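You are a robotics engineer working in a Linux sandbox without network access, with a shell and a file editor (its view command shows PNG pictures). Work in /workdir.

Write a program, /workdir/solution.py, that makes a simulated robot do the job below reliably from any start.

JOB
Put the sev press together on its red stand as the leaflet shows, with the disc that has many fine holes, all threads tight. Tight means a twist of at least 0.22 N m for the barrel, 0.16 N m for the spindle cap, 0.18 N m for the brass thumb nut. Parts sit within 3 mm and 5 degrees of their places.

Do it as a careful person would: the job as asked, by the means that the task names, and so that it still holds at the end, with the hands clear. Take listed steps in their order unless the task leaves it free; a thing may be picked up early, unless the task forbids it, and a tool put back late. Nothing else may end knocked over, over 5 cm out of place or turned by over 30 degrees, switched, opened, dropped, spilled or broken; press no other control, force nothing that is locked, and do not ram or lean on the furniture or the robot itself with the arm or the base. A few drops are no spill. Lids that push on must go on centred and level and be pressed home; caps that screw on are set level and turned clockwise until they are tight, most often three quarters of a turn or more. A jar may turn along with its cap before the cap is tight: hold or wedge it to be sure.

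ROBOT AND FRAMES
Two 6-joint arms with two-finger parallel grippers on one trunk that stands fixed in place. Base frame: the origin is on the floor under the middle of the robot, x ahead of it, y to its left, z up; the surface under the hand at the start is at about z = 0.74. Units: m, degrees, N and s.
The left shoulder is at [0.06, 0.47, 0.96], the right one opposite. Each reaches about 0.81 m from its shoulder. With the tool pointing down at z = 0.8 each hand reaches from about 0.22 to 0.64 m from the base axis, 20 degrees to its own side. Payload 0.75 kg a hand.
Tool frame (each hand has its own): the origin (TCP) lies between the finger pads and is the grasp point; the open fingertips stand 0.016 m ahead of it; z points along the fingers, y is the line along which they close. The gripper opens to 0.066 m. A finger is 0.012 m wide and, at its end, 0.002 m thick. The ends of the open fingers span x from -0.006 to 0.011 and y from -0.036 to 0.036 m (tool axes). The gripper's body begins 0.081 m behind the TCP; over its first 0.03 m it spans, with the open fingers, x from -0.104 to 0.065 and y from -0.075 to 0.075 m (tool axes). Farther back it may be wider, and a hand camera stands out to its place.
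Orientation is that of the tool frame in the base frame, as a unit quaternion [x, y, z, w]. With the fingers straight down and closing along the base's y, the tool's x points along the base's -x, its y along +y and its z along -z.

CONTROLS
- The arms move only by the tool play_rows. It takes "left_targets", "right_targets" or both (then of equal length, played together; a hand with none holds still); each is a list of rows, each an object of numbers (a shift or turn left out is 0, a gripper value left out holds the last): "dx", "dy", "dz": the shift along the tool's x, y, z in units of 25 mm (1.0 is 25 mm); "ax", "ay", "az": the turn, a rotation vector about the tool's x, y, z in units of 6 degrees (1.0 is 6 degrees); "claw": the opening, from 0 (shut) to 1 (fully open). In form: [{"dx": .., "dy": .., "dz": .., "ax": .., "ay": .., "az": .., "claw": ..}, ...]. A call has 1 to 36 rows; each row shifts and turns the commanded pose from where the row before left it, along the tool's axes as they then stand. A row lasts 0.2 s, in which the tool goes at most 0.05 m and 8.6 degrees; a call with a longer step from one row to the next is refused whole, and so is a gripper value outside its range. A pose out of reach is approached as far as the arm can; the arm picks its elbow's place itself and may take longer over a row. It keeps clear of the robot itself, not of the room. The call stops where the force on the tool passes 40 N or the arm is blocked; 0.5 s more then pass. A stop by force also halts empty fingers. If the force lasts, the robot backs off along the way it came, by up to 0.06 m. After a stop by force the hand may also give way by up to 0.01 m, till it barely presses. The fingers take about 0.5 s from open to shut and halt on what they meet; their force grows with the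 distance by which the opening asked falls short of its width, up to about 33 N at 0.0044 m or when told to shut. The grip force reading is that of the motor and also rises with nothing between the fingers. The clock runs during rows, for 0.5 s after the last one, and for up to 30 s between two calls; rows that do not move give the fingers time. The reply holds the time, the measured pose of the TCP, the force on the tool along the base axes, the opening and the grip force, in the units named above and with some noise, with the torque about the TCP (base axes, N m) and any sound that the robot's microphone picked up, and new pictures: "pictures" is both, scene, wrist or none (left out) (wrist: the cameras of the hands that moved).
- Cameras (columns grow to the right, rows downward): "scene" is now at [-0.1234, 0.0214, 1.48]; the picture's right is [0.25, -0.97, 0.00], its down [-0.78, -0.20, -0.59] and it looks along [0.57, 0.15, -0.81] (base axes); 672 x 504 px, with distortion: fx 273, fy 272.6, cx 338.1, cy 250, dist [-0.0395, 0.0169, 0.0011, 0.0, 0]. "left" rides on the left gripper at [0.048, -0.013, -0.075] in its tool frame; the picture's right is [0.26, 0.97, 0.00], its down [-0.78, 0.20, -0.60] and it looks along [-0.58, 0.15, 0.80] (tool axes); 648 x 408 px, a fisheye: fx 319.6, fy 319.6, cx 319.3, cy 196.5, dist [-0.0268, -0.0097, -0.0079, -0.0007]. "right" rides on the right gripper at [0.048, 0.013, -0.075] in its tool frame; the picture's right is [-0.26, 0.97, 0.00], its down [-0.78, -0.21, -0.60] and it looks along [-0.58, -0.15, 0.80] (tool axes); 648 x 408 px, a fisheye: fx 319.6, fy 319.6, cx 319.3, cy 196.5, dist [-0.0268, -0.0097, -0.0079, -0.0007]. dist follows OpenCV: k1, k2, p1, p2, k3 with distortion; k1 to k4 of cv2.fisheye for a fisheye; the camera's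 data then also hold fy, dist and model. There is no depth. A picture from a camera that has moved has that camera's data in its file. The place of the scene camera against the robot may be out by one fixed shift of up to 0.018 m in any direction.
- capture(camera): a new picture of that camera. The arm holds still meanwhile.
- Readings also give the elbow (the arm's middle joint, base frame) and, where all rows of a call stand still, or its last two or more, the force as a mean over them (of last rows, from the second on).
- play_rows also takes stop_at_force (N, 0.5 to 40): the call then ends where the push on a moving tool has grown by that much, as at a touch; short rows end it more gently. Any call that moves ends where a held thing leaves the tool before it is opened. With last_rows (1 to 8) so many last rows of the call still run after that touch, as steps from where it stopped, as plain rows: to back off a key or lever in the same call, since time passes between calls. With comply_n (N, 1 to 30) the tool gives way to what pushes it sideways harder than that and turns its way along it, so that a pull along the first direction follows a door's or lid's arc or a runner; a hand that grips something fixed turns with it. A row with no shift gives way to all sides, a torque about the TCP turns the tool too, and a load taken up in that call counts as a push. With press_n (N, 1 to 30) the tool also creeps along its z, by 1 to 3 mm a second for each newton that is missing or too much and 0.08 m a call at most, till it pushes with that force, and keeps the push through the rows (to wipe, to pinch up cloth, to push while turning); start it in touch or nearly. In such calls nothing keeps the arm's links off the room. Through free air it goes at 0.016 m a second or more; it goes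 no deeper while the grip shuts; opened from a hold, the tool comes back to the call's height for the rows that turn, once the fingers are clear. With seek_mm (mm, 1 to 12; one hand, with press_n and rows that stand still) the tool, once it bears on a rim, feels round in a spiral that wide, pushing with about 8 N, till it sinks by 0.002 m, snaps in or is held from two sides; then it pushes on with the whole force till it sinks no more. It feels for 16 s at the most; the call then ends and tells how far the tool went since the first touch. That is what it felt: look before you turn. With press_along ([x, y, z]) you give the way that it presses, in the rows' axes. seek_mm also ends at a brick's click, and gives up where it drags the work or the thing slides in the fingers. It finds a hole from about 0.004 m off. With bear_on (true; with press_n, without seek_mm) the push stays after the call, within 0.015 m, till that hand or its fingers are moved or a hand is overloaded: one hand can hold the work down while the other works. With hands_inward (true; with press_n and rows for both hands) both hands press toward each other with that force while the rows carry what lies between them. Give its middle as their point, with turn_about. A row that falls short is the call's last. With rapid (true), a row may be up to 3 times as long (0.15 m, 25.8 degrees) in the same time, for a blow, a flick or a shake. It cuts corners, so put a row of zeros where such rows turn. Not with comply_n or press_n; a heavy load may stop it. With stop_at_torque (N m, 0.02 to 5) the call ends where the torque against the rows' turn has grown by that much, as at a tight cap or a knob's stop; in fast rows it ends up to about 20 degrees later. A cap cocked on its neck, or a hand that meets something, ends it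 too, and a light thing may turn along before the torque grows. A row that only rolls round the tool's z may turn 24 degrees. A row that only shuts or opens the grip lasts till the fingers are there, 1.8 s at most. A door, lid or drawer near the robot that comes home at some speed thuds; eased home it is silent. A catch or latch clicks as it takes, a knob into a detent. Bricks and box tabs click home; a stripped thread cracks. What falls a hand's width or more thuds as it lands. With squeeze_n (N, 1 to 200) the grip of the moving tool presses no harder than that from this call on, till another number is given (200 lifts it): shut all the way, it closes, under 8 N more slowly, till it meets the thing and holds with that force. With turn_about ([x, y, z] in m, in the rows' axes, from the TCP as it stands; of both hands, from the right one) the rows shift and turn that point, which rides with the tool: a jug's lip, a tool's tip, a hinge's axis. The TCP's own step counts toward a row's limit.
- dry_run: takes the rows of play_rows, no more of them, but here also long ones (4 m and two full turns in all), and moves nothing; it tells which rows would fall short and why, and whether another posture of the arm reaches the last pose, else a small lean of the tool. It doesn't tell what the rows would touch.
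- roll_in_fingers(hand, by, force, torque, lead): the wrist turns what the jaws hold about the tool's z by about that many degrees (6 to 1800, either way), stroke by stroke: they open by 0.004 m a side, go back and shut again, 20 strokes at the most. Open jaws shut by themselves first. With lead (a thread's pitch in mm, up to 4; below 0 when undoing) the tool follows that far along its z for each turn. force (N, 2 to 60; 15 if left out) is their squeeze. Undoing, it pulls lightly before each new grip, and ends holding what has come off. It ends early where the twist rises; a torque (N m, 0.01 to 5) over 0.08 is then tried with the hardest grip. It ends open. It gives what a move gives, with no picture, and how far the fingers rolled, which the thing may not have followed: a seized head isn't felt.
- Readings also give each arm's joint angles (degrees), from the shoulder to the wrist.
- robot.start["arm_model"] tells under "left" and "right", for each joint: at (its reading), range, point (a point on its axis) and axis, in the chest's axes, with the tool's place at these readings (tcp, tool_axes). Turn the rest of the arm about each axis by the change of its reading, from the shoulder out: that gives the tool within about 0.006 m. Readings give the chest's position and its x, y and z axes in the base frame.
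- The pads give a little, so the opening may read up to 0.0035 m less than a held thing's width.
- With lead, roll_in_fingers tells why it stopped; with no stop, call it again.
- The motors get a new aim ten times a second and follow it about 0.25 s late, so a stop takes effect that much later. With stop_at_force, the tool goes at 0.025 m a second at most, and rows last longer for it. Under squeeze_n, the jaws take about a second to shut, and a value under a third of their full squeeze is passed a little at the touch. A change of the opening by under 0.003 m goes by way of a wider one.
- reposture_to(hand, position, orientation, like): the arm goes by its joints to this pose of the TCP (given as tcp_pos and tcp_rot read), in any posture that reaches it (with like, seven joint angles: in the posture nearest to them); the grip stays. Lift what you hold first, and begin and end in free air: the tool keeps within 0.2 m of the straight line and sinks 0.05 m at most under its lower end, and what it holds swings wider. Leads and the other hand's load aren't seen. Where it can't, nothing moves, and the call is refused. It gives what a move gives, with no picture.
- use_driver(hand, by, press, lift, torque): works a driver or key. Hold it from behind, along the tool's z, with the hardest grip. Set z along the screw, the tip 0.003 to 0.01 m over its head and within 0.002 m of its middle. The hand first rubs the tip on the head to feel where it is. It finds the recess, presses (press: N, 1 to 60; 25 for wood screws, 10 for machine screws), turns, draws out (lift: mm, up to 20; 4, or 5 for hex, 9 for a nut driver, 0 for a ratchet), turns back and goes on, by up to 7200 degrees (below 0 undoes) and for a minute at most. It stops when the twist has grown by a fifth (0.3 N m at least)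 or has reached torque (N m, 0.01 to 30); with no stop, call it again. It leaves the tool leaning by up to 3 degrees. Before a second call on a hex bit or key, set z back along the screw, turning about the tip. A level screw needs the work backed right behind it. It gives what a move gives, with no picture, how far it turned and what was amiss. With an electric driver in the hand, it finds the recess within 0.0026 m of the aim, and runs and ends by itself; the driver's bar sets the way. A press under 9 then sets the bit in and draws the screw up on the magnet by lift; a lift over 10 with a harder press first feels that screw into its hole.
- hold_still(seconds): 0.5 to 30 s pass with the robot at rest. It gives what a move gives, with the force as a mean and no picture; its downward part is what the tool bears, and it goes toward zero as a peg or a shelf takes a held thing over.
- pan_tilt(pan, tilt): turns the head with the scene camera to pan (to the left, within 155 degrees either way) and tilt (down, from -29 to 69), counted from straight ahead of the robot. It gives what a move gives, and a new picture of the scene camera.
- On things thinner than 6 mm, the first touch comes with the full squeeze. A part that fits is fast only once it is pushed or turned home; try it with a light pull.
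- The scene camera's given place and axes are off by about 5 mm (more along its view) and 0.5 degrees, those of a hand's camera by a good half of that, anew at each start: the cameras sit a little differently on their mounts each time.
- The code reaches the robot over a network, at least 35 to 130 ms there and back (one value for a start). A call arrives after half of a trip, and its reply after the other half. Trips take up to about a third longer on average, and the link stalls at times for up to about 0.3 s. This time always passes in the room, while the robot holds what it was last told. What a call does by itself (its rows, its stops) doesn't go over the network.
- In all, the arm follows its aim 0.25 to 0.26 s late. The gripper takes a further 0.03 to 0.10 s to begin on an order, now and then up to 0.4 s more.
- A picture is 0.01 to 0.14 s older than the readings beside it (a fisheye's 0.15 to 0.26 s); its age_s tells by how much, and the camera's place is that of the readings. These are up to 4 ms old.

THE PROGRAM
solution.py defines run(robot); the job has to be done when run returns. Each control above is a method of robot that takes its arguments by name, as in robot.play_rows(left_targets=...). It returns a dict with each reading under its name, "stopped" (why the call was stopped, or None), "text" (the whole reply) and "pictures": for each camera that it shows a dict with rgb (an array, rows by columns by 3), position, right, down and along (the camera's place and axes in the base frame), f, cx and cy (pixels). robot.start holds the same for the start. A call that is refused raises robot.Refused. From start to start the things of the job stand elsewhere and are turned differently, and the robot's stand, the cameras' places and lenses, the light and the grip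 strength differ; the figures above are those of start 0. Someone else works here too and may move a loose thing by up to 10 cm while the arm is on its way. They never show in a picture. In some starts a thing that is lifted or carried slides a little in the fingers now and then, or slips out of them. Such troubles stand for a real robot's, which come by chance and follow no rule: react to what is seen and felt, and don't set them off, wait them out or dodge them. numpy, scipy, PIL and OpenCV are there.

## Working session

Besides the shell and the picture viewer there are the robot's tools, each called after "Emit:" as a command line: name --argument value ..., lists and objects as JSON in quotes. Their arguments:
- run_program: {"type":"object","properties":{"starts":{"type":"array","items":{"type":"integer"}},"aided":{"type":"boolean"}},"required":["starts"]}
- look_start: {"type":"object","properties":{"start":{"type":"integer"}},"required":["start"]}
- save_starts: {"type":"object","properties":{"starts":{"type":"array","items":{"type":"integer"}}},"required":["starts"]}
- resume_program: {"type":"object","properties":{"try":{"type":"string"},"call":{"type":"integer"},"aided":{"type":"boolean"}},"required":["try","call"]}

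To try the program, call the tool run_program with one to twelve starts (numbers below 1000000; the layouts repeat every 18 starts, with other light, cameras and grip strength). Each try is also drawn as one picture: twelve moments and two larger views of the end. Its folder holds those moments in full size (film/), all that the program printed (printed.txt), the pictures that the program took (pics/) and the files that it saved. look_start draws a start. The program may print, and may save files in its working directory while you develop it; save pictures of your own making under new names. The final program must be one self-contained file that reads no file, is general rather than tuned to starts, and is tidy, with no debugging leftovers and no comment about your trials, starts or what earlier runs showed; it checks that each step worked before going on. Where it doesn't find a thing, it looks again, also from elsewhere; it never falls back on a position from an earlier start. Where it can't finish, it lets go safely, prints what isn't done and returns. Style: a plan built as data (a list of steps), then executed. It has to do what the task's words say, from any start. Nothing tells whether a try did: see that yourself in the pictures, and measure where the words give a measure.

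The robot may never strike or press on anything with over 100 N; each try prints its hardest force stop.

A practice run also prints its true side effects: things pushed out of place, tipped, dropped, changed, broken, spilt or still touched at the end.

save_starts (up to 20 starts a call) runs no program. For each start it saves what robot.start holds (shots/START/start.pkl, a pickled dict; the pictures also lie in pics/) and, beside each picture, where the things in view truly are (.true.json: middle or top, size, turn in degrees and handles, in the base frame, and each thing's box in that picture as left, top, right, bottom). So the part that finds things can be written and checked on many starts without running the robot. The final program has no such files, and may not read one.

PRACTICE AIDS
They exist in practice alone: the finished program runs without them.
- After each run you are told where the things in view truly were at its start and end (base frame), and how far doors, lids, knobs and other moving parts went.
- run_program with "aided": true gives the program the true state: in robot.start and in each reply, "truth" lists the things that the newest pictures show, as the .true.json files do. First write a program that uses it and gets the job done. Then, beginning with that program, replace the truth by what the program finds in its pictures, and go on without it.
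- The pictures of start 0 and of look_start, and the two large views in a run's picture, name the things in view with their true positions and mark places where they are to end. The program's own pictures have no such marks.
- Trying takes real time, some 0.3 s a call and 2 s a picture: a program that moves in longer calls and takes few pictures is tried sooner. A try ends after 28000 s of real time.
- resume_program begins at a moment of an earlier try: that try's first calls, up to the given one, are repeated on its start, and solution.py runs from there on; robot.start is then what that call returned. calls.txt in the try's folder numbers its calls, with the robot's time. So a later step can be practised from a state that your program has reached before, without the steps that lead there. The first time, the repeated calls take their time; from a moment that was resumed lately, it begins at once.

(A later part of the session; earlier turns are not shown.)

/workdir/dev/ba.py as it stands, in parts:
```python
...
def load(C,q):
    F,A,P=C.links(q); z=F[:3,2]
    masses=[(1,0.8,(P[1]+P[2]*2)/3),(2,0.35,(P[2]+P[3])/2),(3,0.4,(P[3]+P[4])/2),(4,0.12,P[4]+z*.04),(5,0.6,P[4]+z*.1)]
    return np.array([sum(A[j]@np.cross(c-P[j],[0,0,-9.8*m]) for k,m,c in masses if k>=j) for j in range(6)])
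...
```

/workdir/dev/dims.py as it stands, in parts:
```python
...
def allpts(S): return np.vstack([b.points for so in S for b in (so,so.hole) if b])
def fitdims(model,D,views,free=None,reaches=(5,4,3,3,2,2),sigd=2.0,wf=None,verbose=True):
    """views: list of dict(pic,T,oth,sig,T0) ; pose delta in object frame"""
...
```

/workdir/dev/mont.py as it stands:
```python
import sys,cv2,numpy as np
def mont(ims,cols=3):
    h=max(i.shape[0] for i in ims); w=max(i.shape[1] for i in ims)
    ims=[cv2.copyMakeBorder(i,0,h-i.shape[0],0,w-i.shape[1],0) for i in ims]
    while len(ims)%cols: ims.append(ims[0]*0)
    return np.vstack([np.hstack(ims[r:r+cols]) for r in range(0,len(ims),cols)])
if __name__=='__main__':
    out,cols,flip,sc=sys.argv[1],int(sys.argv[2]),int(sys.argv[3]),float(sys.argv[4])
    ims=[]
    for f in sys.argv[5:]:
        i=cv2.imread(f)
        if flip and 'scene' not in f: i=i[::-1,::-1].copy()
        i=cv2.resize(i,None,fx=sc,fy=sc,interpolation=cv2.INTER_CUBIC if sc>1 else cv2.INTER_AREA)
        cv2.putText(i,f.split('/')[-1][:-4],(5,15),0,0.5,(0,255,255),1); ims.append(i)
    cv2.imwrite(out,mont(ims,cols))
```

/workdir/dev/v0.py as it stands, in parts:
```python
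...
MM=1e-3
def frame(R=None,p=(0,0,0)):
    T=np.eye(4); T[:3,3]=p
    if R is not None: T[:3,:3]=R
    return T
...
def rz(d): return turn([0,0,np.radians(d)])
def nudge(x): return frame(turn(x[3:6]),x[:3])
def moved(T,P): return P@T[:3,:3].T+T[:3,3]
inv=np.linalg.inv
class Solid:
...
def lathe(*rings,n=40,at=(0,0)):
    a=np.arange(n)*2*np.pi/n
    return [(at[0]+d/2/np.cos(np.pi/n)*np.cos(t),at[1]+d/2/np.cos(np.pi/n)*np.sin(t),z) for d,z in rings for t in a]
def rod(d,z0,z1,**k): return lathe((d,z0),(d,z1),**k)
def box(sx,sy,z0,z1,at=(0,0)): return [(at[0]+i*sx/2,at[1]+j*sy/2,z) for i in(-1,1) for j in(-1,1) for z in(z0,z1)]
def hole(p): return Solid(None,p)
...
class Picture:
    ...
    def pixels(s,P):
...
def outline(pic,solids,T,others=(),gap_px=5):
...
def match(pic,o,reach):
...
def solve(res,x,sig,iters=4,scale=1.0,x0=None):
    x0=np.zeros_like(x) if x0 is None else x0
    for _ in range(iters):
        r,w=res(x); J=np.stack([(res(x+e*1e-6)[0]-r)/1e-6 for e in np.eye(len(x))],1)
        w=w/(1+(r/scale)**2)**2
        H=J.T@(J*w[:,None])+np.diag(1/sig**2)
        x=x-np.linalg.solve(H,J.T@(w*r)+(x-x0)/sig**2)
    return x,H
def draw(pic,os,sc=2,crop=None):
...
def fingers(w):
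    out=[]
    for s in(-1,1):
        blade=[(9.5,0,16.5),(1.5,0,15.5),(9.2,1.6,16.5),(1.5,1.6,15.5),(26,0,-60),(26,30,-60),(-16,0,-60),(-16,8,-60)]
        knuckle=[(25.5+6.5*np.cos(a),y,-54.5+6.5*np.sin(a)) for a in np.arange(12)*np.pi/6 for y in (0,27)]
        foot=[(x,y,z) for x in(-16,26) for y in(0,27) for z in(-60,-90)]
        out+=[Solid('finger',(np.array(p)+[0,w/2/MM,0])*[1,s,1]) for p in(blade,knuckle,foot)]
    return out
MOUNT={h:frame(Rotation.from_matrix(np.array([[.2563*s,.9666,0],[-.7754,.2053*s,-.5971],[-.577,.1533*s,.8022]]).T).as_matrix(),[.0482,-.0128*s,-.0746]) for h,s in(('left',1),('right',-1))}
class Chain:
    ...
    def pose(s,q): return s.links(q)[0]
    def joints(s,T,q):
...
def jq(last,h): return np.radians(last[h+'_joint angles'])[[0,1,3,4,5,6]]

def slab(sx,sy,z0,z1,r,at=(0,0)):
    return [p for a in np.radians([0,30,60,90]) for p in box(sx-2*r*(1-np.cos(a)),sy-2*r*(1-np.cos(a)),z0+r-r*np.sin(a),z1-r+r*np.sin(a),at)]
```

```bash
cd /workdir
cat > dev/a7.py <<'E'
import sys; sys.path.insert(0,'dev')
from dims import *
from mont import mont
def fing(d,w):
    out=[]
    for s in(-1,1):
        blade=[(d['xa'],0,d['za']),(d['xb'],0,d['zb']),(d['xa'],d['t'],d['za']),(d['xb'],d['t'],d['zb']),(d['xc'],0,-60),(d['xc'],d['yc'],-60),(d['xd'],0,-60),(d['xd'],8,-60)]
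        knuckle=[(d['kx']+d['kr']*np.cos(a),y,d['kz']+d['kr']*np.sin(a)) for a in np.arange(20)*np.pi/10 for y in (0,d['ky'])]
        foot=[(x,y,z) for x in(-16,26) for y in(0,27) for z in(-60,-90)]
        out+=[Solid(n,(np.array(p)+[0,w/2/MM+d['g'],0])*[1,s,1]) for n,p in(('finger',blade),('finger',knuckle),('foot',foot))]
    return out
D=dict(xa=9.5,za=16.5,xb=1.5,zb=15.5,t=1.6,xc=26,yc=30,xd=-16,kx=25.5,kz=-54.5,kr=6.5,ky=27,g=0)
G=[]
for s in range(18):
    d=pickle.load(open(f'shots/{s}/start.pkl','rb'))
    for h in MOUNT:
        g=dict(s=s,h=h,x=np.zeros(6),v=[(Picture(d['pictures'][h]),0.066)])
        if s in(5,7,10): g['v']+=[(Picture(l[2]['pictures'][h]),l[3][h+'_width']) for l in pickle.load(open(f'runs/005_start{s}/log.pkl','rb'))[1] if l[0]=='finger' and l[1]==h and l[3][h+'_width']>0.01]
        for p,w in g['v']: p.maps={'finger':1-np.log(p.rgb[...,0]+p.rgb[...,1]+20)/1.5}
        G.append(g)
sig=np.r_[[.003]*3,[.004]*3]
TT=lambda g,x: inv(MOUNT[g['h']]@nudge(x))
fr=[k for k in D]
for reach,free in [(30,[]),(20,[]),(10,[]),(10,fr),(8,fr),(5,fr)]+[(3,fr)]*5:
    H=np.eye(len(free)); gg=np.zeros(len(free)); keep=[]
    P0=allpts(fing(D,.06)); dP=[(allpts(fing({**D,k:D[k]+0.01},.06))-P0)/0.01 for k in free]
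    for g in G:
        A=np.diag(1/sig**2); a=g['x']/sig**2; B=np.zeros((6,len(free))); g['o']=[]; rs=[]
        for pic,wd in g['v']:
            f=lambda x,X: ((pic.pixels(moved(TT(g,x),X))-o['at'])*o['N']).sum(1)
            x=g['x']; o=match(pic,outline(pic,fing(D,wd),TT(g,x)),reach); g['o'].append(o)
            r=f(x,o['X']); i,j,u=o['ids'].T; i=i.astype(int); j=j.astype(int); u=u[:,None]
            Jp=np.stack([(f(x+e*1e-6,o['X'])-r)/1e-6 for e in np.eye(6)],1)
            Jd=np.array([(f(x,o['X']+(d[i]*(1-u)+d[j]*u)*0.01)-r)/0.01 for d in dP]).reshape(len(free),len(r)).T
            o['w']*=((o['a']=='')|(o['b']==''))&(o['a']!='foot')&(o['b']!='foot')
            w=o['w']/(1+(r/max(1,reach/3))**2)**2*np.where(o['X'][:,2]>-.04,.3,.03); rs.append(np.sqrt((w*r*r).sum()/w.sum()))
            A+=Jp.T@(Jp*w[:,None]); B+=Jp.T@(Jd*w[:,None]); a+=Jp.T@(w*r); H+=Jd.T@(Jd*w[:,None]); gg+=Jd.T@(w*r)
        H-=B.T@np.linalg.solve(A,B); gg-=B.T@np.linalg.solve(A,a); keep.append((A,B,a)); g['rms']=np.mean(rs)
    dd=-np.linalg.solve(H,gg) if free else np.zeros(0)
    for k,d in zip(free,dd): D[k]+=d
    for g,(A,B,a) in zip(G,keep): g['x']=g['x']-np.linalg.solve(A,a+B@dd)
print({k:round(float(D[k]),2) for k in D})
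for g in G:
    if g['s'] in(0,5,7,10): print(g['s'],g['h'],'%.2f'%g['rms'],(g['x'][:3]*1e3).round(1),np.degrees(g['x'][3:]).round(2))
for h in MOUNT: X=np.array([g['x'] for g in G if g['h']==h]); print(h,X.mean(0),X.std(0))
print(np.round([g['rms'] for g in G],2))
cv2.imwrite('pics/m.png',mont([draw(G[i]['v'][k][0],[G[i]['o'][k]],1.4) for i,k in ((10,1),(11,3))],2))
E
python3 dev/a7.py
```

```text
{'xa': 8.56, 'za': 15.88, 'xb': -1.03, 'zb': 16.05, 't': -2.51, 'xc': 24.38, 'yc': 30.53, 'xd': -20.77, 'kx': 22.71, 'kz': -52.23, 'kr': 6.98, 'ky': 27.78, 'g': 2.81}
0 left 0.30 [-0.4  0.8  0.3] [ 0.05 -0.05  0.11]
0 right 0.26 [-0.7 -0.4 -5. ] [ 0.07 -0.01  0.01]
5 left 0.31 [ 0.9  1.3 -0.4] [-0.04  0.03  0.06]
5 right 0.33 [-2.6 -0.9  1.9] [ 0.07 -0.08 -0.09]
7 left 0.31 [ 1.  -0.9  3.7] [ 0.31 -0.05 -0.21]
7 right 0.34 [ 1.7 -1.2 -0.4] [-0.14  0.12  0.04]
10 left 0.31 [2.1 2.3 7.3] [-0.11  0.07  0.25]
10 right 0.35 [0.5 3.5 3.3] [0.09 0.04 0.33]
left [ 0.0006 -0.0001  0.0005  0.     -0.0005  0.0017] [0.0019 0.0019 0.0038 0.0017 0.0009 0.0022]
right [-0.0007  0.0003 -0.0005 -0.      0.0005  0.0003] [0.0016 0.0019 0.0033 0.0014 0.001  0.0025]
[0.3  0.26 0.24 0.24 0.27 0.34 0.31 0.24 0.31 0.31 0.31 0.33 0.32 0.28 0.31 0.34 0.27 0.21 0.28 0.3  0.31 0.35 0.33 0.28 0.29 0.31 0.27 0.27 0.23 0.22 0.26 0.27 0.3  0.25 0.28 0.29]
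```

View /workdir/pics/m.png

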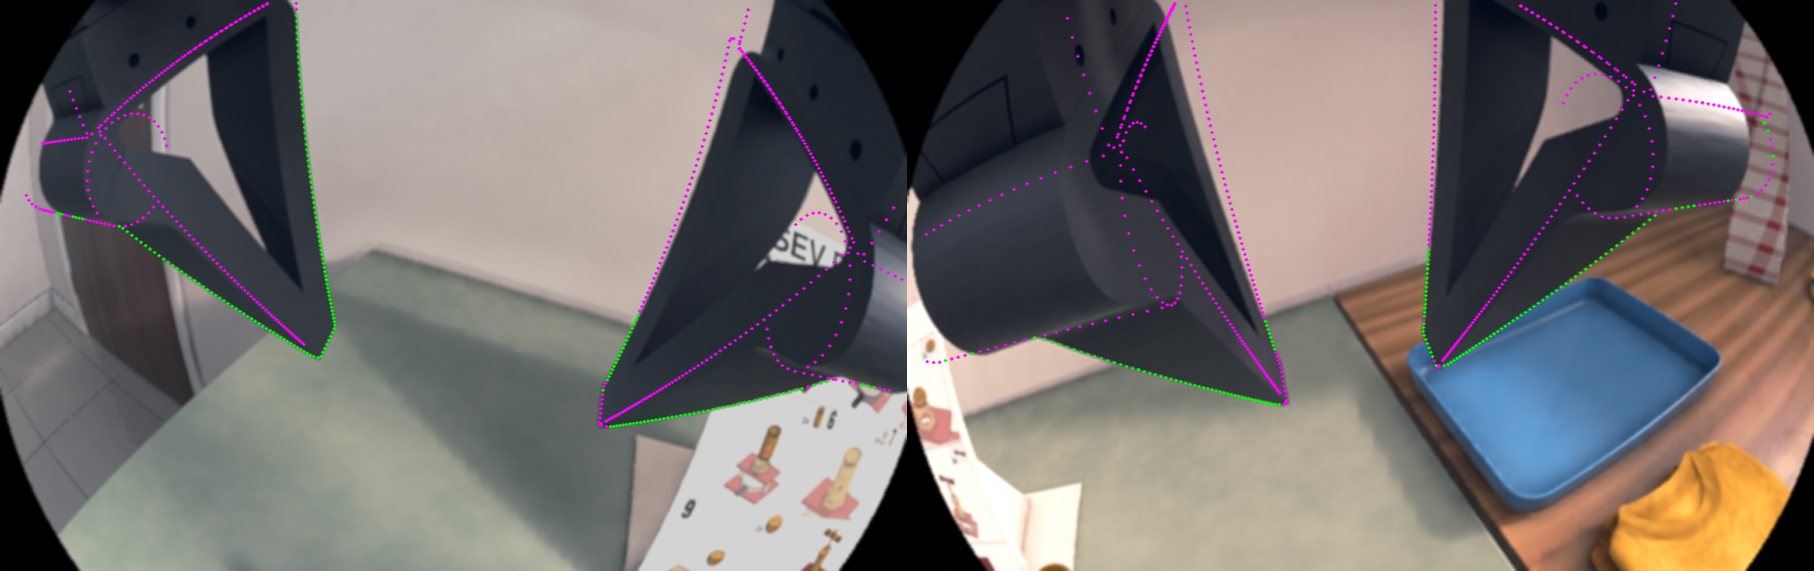

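```bash
cd /workdir; sed -i "s/(d\['xc'\],0,-60)/(d['xc'],d['yi'],-60)/; s/(d\['xd'\],0,-60),(d\['xd'\],8,-60)/(d['xd'],d['yi'],-60),(d['xd'],12,-60)/; s/for y in (0,d\['ky'\])/for y in (6,d['ky'])/; s/for y in(0,27)/for y in(7,27)/; s/ky=27,g=0/ky=25,g=0,yi=7/; s/xd=-16/xd=-25/;s/xb=1.5/xb=0/" dev/a7.py; python3 dev/a7.py
cat > dev/a8.py <<'E'
import sys; sys.path.insert(0,'dev')
from dims import *
from mont import mont
st,log=pickle.load(open(f'runs/004_start7/log.pkl','rb'))
OFF={'left':[-0.19,0.42,-0.29,1.83,-1.78,-1.33],'right':[0,0,0,-1.7,1.0,-4.8]}
MN={'left':[1,-.9,3.7],'right':[1.7,-1.2,-.4]}
models={
'catch pan':(lambda d:[Solid('steel',lathe((d['d0'],0),(d['d1'],d['h'])),hole(lathe((d['d0']-2*d['t'],d['f']),(d['d1']-2*d['t'],d['h'])))),Solid('dark',box(d['w'],d['y1']-50,d['z0'],d['z1'],at=(0,-(d['y1']+50)/2)))],dict(d0=96,d1=101,h=22,t=1.5,f=2,w=18,y1=97.5,z0=12,z1=20),['d1'],[0,.0235,0]),
'six-sided ring':(lambda d:[Solid('brass',rod(d['af'],d['l'],d['h'],n=6),hole(rod(d['bore'],d['l'],d['h']))),Solid('brass',rod(d['af'],0,d['l'],n=6),hole(rod(d['hole'],0,d['l'])))],dict(af=58,h=16,l=3,bore=51,hole=42),['af'],[0,0,0]),
'barrel':(lambda d:[Solid('brass',rod(d['d'],0,d['h']),hole(rod(d['b'],0,d['h'])))],dict(d=50,h=88,b=45),['d'],[0,0,0]),
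'piston':(lambda d:[Solid('steel',rod(d['d'],0,d['t'])),Solid('steel',rod(d['s'],d['t'],d['h']))],dict(d=43,t=8,s=14,h=32),['d'],[0,0,0]),
'cross handle':(lambda d:[Solid('brass',box(d['l'],d['w'],7-d['t']/2,7+d['t']/2),hole(box(d['s'],d['s'],7-d['t']/2,7+d['t']/2)))]+[Solid('wood',slab(d['L']/2-d['l']/2,20,0,14,4,at=(s*(d['L']+d['l'])/4,0))) for s in(-1,1)],dict(l=68,w=18,t=8,s=10,L=124),['L'],[0,0,0]),
'brass thumb nut':(lambda d:[Solid('brass',lathe((d['d'],d['z0']),(d['d'],d['z1']),(d['dt'],18))),Solid('brass',rod(d['hub'],0,d['z0']))],dict(d=26,z0=4,z1=15,dt=10,hub=14),['d'],[0,0,0]),
'spindle cap':(lambda d:[Solid('brass',lathe((d['d'],0),(d['d'],d['z1']),(d['d2'],d['z2']))),Solid('brass',rod(d['hub'],d['z2'],d['z3'])),Solid('steel',rod(d['sp'],d['z3'],d['z4'],n=16)),Solid('steel',rod(d['col'],d['z4'],d['z5'],n=16)),Solid('steel',box(d['sq'],d['sq'],d['z5'],d['z6'])),Solid('steel',rod(d['st'],d['z6'],d['h'],n=16))],dict(d=58,z1=13,d2=54,z2=16,hub=20,z3=24,sp=10,z4=66,col=17,z5=69,sq=8,z6=77,st=6,h=87),['d'],[0,0,0]),
}
ims=[]
for name,(model,D,fix,c0) in models.items():
    V=[]
    for tag,h,r,last in log:
        if tag!=name and not (name=='spindle cap' and tag=='brass thumb nut') and not (name=='six-sided ring' and tag=='cross handle'): continue
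        t=[t for t in r['truth'] if t['name']==name]
        if not t: continue
        t=t[0]; W=frame(rz(t['yaw']),[*t['centre'][:2],t['foot_top_z'][0]])@frame(None,c0)
        pic=Picture(r['pictures'][h]); C=Chain(st['arm_model'][h]); M=MOUNT[h]@frame(None,np.array(MN[h])*MM)
        q=C.joints(pic.read@inv(MOUNT[h]),jq(last,h)); T=inv(C.pose(q+np.radians(OFF[h]))@M)@W; oth=[(fingers(0.063),inv(M))]
        v=dict(pic=pic,T=T,T0=T,oth=oth,sig=np.r_[.005,.005,.002,.015,.015,.03]); V.append(v)
    wf=lambda o:np.where(o['a']!=o['b'],1,0.3)
    fitdims(model,dict(D),V,fix,reaches=(15,10,8,5),sigd=1e-4,wf=lambda o:(o['a']!=o['b'])*1.,verbose=False)
    print(name,len(V),end=' '); fitdims(model,D,V,[k for k in D if k not in fix],wf=wf)
    sc={'catch pan':1.6,'barrel':2,'cross handle':2,'six-sided ring':3,'brass thumb nut':4}.get(name,3)
    ims+=[draw(v['pic'],[v['o']],sc,(490,400)) for v in (V[0],V[3] if name=='spindle cap' else V[-1])]
    if name=='spindle cap': ims+=[draw(v['pic'],[v['o']],sc,(490,400)) for v in V[-2:]]
cv2.imwrite('pics/m.png',mont(ims,4))
E
python3 dev/a8.py
```

```text
{'xa': 8.87, 'za': 15.66, 'xb': -1.02, 'zb': 15.53, 't': 1.96, 'xc': 23.85, 'yc': 35.07, 'xd': -28.26, 'kx': 23.41, 'kz': -52.67, 'kr': 6.84, 'ky': 25.99, 'g': -0.03, 'yi': 7.57}
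0 left 0.19 [-0.9  0.8  0.2] [0.06 0.05 0.07]
0 right 0.16 [-0.3 -0.3 -5.5] [ 0.05 -0.04  0.11]
5 left 0.20 [ 0.6  1.1 -0.2] [-0.08  0.14  0.04]
5 right 0.19 [-2.4 -1.2  2.3] [-0.03 -0.16 -0.09]
7 left 0.18 [ 1.  -1.1  4.3] [ 0.27 -0.08 -0.19]
7 right 0.21 [ 1.8 -1.5  0.2] [-0.24  0.05  0.01]
10 left 0.18 [1.9 2.1 7.8] [-0.12  0.19  0.28]
10 right 0.19 [0.4 3.3 4.1] [0.18 0.07 0.32]
left [ 0.0002 -0.0001  0.0005 -0.0002  0.0009  0.001 ] [0.002  0.0018 0.0043 0.0019 0.0009 0.0021]
right [-0.0004  0.0002 -0.0005 -0.     -0.0002  0.001 ] [0.0018 0.0019 0.0039 0.0017 0.001  0.0025]
[0.19 0.16 0.17 0.15 0.23 0.18 0.18 0.19 0.22 0.17 0.2  0.19 0.21 0.17 0.18 0.21 0.18 0.18 0.18 0.15 0.18 0.19 0.19 0.18 0.16 0.18 0.18 0.15 0.15 0.16 0.18 0.15 0.19 0.17 0.18 0.21]
catch pan 4 rms 0.4 {'d0': 94.5, 'h': 21.78, 't': 2.04, 'f': 1.64, 'w': 17.53, 'y1': 96.76, 'z0': 12.75, 'z1': 21.98}
six-sided ring 7 rms 0.415 {'h': 15.04, 'l': 1.45, 'bore': 51.84, 'hole': 39.69}
barrel 3 rms 0.362 {'h': 85.25, 'b': 45.33}
piston 4 rms 0.444 {'t': 4.57, 's': 14.47, 'h': 27.64}
cross handle 4 rms 0.385 {'l': 67.48, 'w': 19.05, 't': 7.67, 's': 9.92}
brass thumb nut 4 rms 0.307 {'z0': 3.72, 'z1': 14.05, 'dt': 10.0, 'hub': 14.0}
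spindle cap 7 rms 0.461 {'z1': 14.93, 'd2': 57.0, 'z2': 15.52, 'hub': 20.4, 'z3': 25.78, 'sp': 8.12, 'z4': 66.32, 'col': 17.07, 'z5': 69.76, 'sq': 8.34, 'z6': 77.08, 'st': 4.24, 'h': 86.71}
```

View /workdir/pics/m.png

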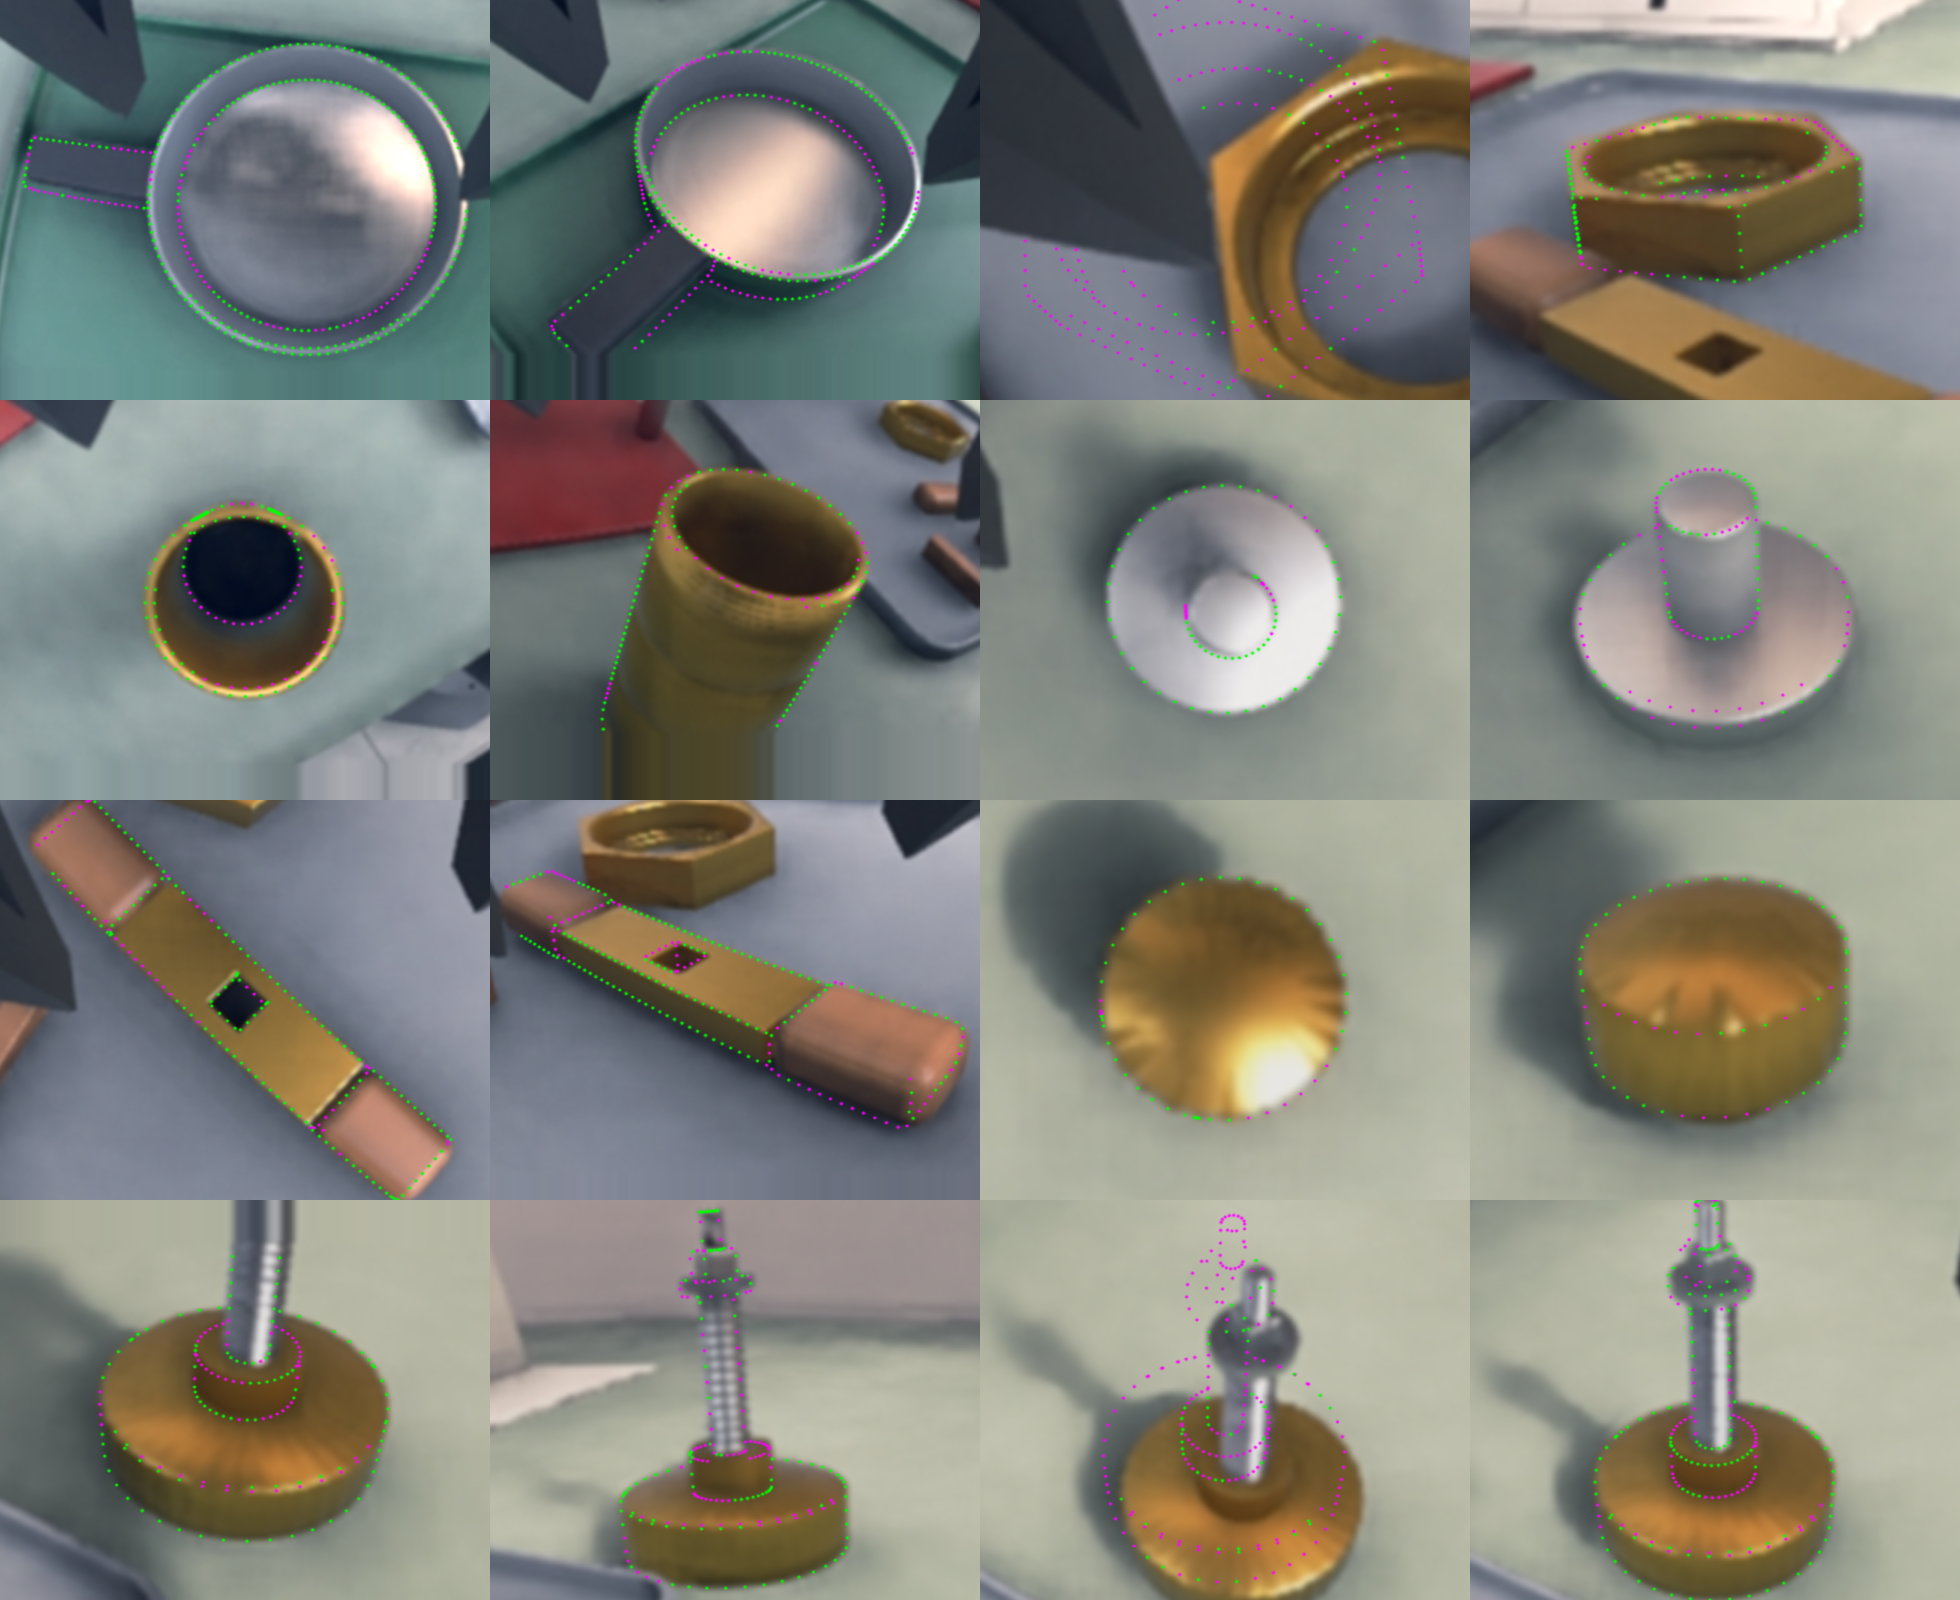

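```bash
cd /workdir; ls -la . dev runs
```

```text
.:
total 44
drwxr-xr-x  7 agent agent 4096 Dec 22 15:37 .
drwxr-xr-x 22 root  root  4096 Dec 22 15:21 ..
drwxr-xr-x  2 agent agent 4096 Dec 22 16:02 dev
drwxr-xr-x  2 agent agent 4096 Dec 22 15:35 pics
drwxr-xr-x  8 agent agent 4096 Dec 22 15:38 runs
drwxr-xr-x 20 agent agent 4096 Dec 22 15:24 shots
-rw-r--r--  1 agent agent 5151 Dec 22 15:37 solution.py
drwxr-xr-x  3 agent agent 4096 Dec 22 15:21 start0
-rw-r--r--  1 agent agent  771 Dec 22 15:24 tab.py

dev:
total 228
drwxr-xr-x 2 agent agent  4096 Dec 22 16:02 .
drwxr-xr-x 7 agent agent  4096 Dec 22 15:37 ..
-rw-r--r-- 1 agent agent   585 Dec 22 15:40 a1.py
-rw-r--r-- 1 agent agent  3414 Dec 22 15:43 a2.py
-rw-r--r-- 1 agent agent  1664 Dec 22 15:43 a3.py
-rw-r--r-- 1 agent agent  1165 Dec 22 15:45 a4.py
-rw-r--r-- 1 agent agent  1981 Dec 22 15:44 a5.py
-rw-r--r-- 1 agent agent  3472 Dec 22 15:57 a6.py
-rw-r--r-- 1 agent agent  3160 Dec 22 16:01 a7.py
-rw-r--r-- 1 agent agent  3277 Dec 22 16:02 a8.py
-rw-r--r-- 1 agent agent 44374 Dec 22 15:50 ba.pkl
-rw-r--r-- 1 agent agent  3979 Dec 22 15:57 ba.py
-rw-r--r-- 1 agent agent  2137 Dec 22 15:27 base0.py
-rw-r--r-- 1 agent agent  1680 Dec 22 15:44 dims.py
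-rw-r--r-- 1 agent agent  1135 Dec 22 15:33 kin.py
-rw-r--r-- 1 agent agent  3272 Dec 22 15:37 lib0.py
-rw-r--r-- 1 agent agent   775 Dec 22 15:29 mont.py
-rw-r--r-- 1 agent agent 21260 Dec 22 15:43 standT.pkl
-rw-r--r-- 1 agent agent 85323 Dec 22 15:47 standT2.pkl
-rw-r--r-- 1 agent agent 10018 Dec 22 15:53 v0.py

runs:
total 32
drwxr-xr-x 8 agent agent 4096 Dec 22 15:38 .
drwxr-xr-x 7 agent agent 4096 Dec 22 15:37 ..
drwxr-xr-x 3 agent agent 4096 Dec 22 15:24 002_start1
drwxr-xr-x 4 agent agent 4096 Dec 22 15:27 003_start4
drwxr-xr-x 4 agent agent 4096 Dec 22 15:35 004_start7
drwxr-xr-x 4 agent agent 4096 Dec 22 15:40 005_start10
drwxr-xr-x 4 agent agent 4096 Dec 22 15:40 005_start5
drwxr-xr-x 4 agent agent 4096 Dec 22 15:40 005_start7
```

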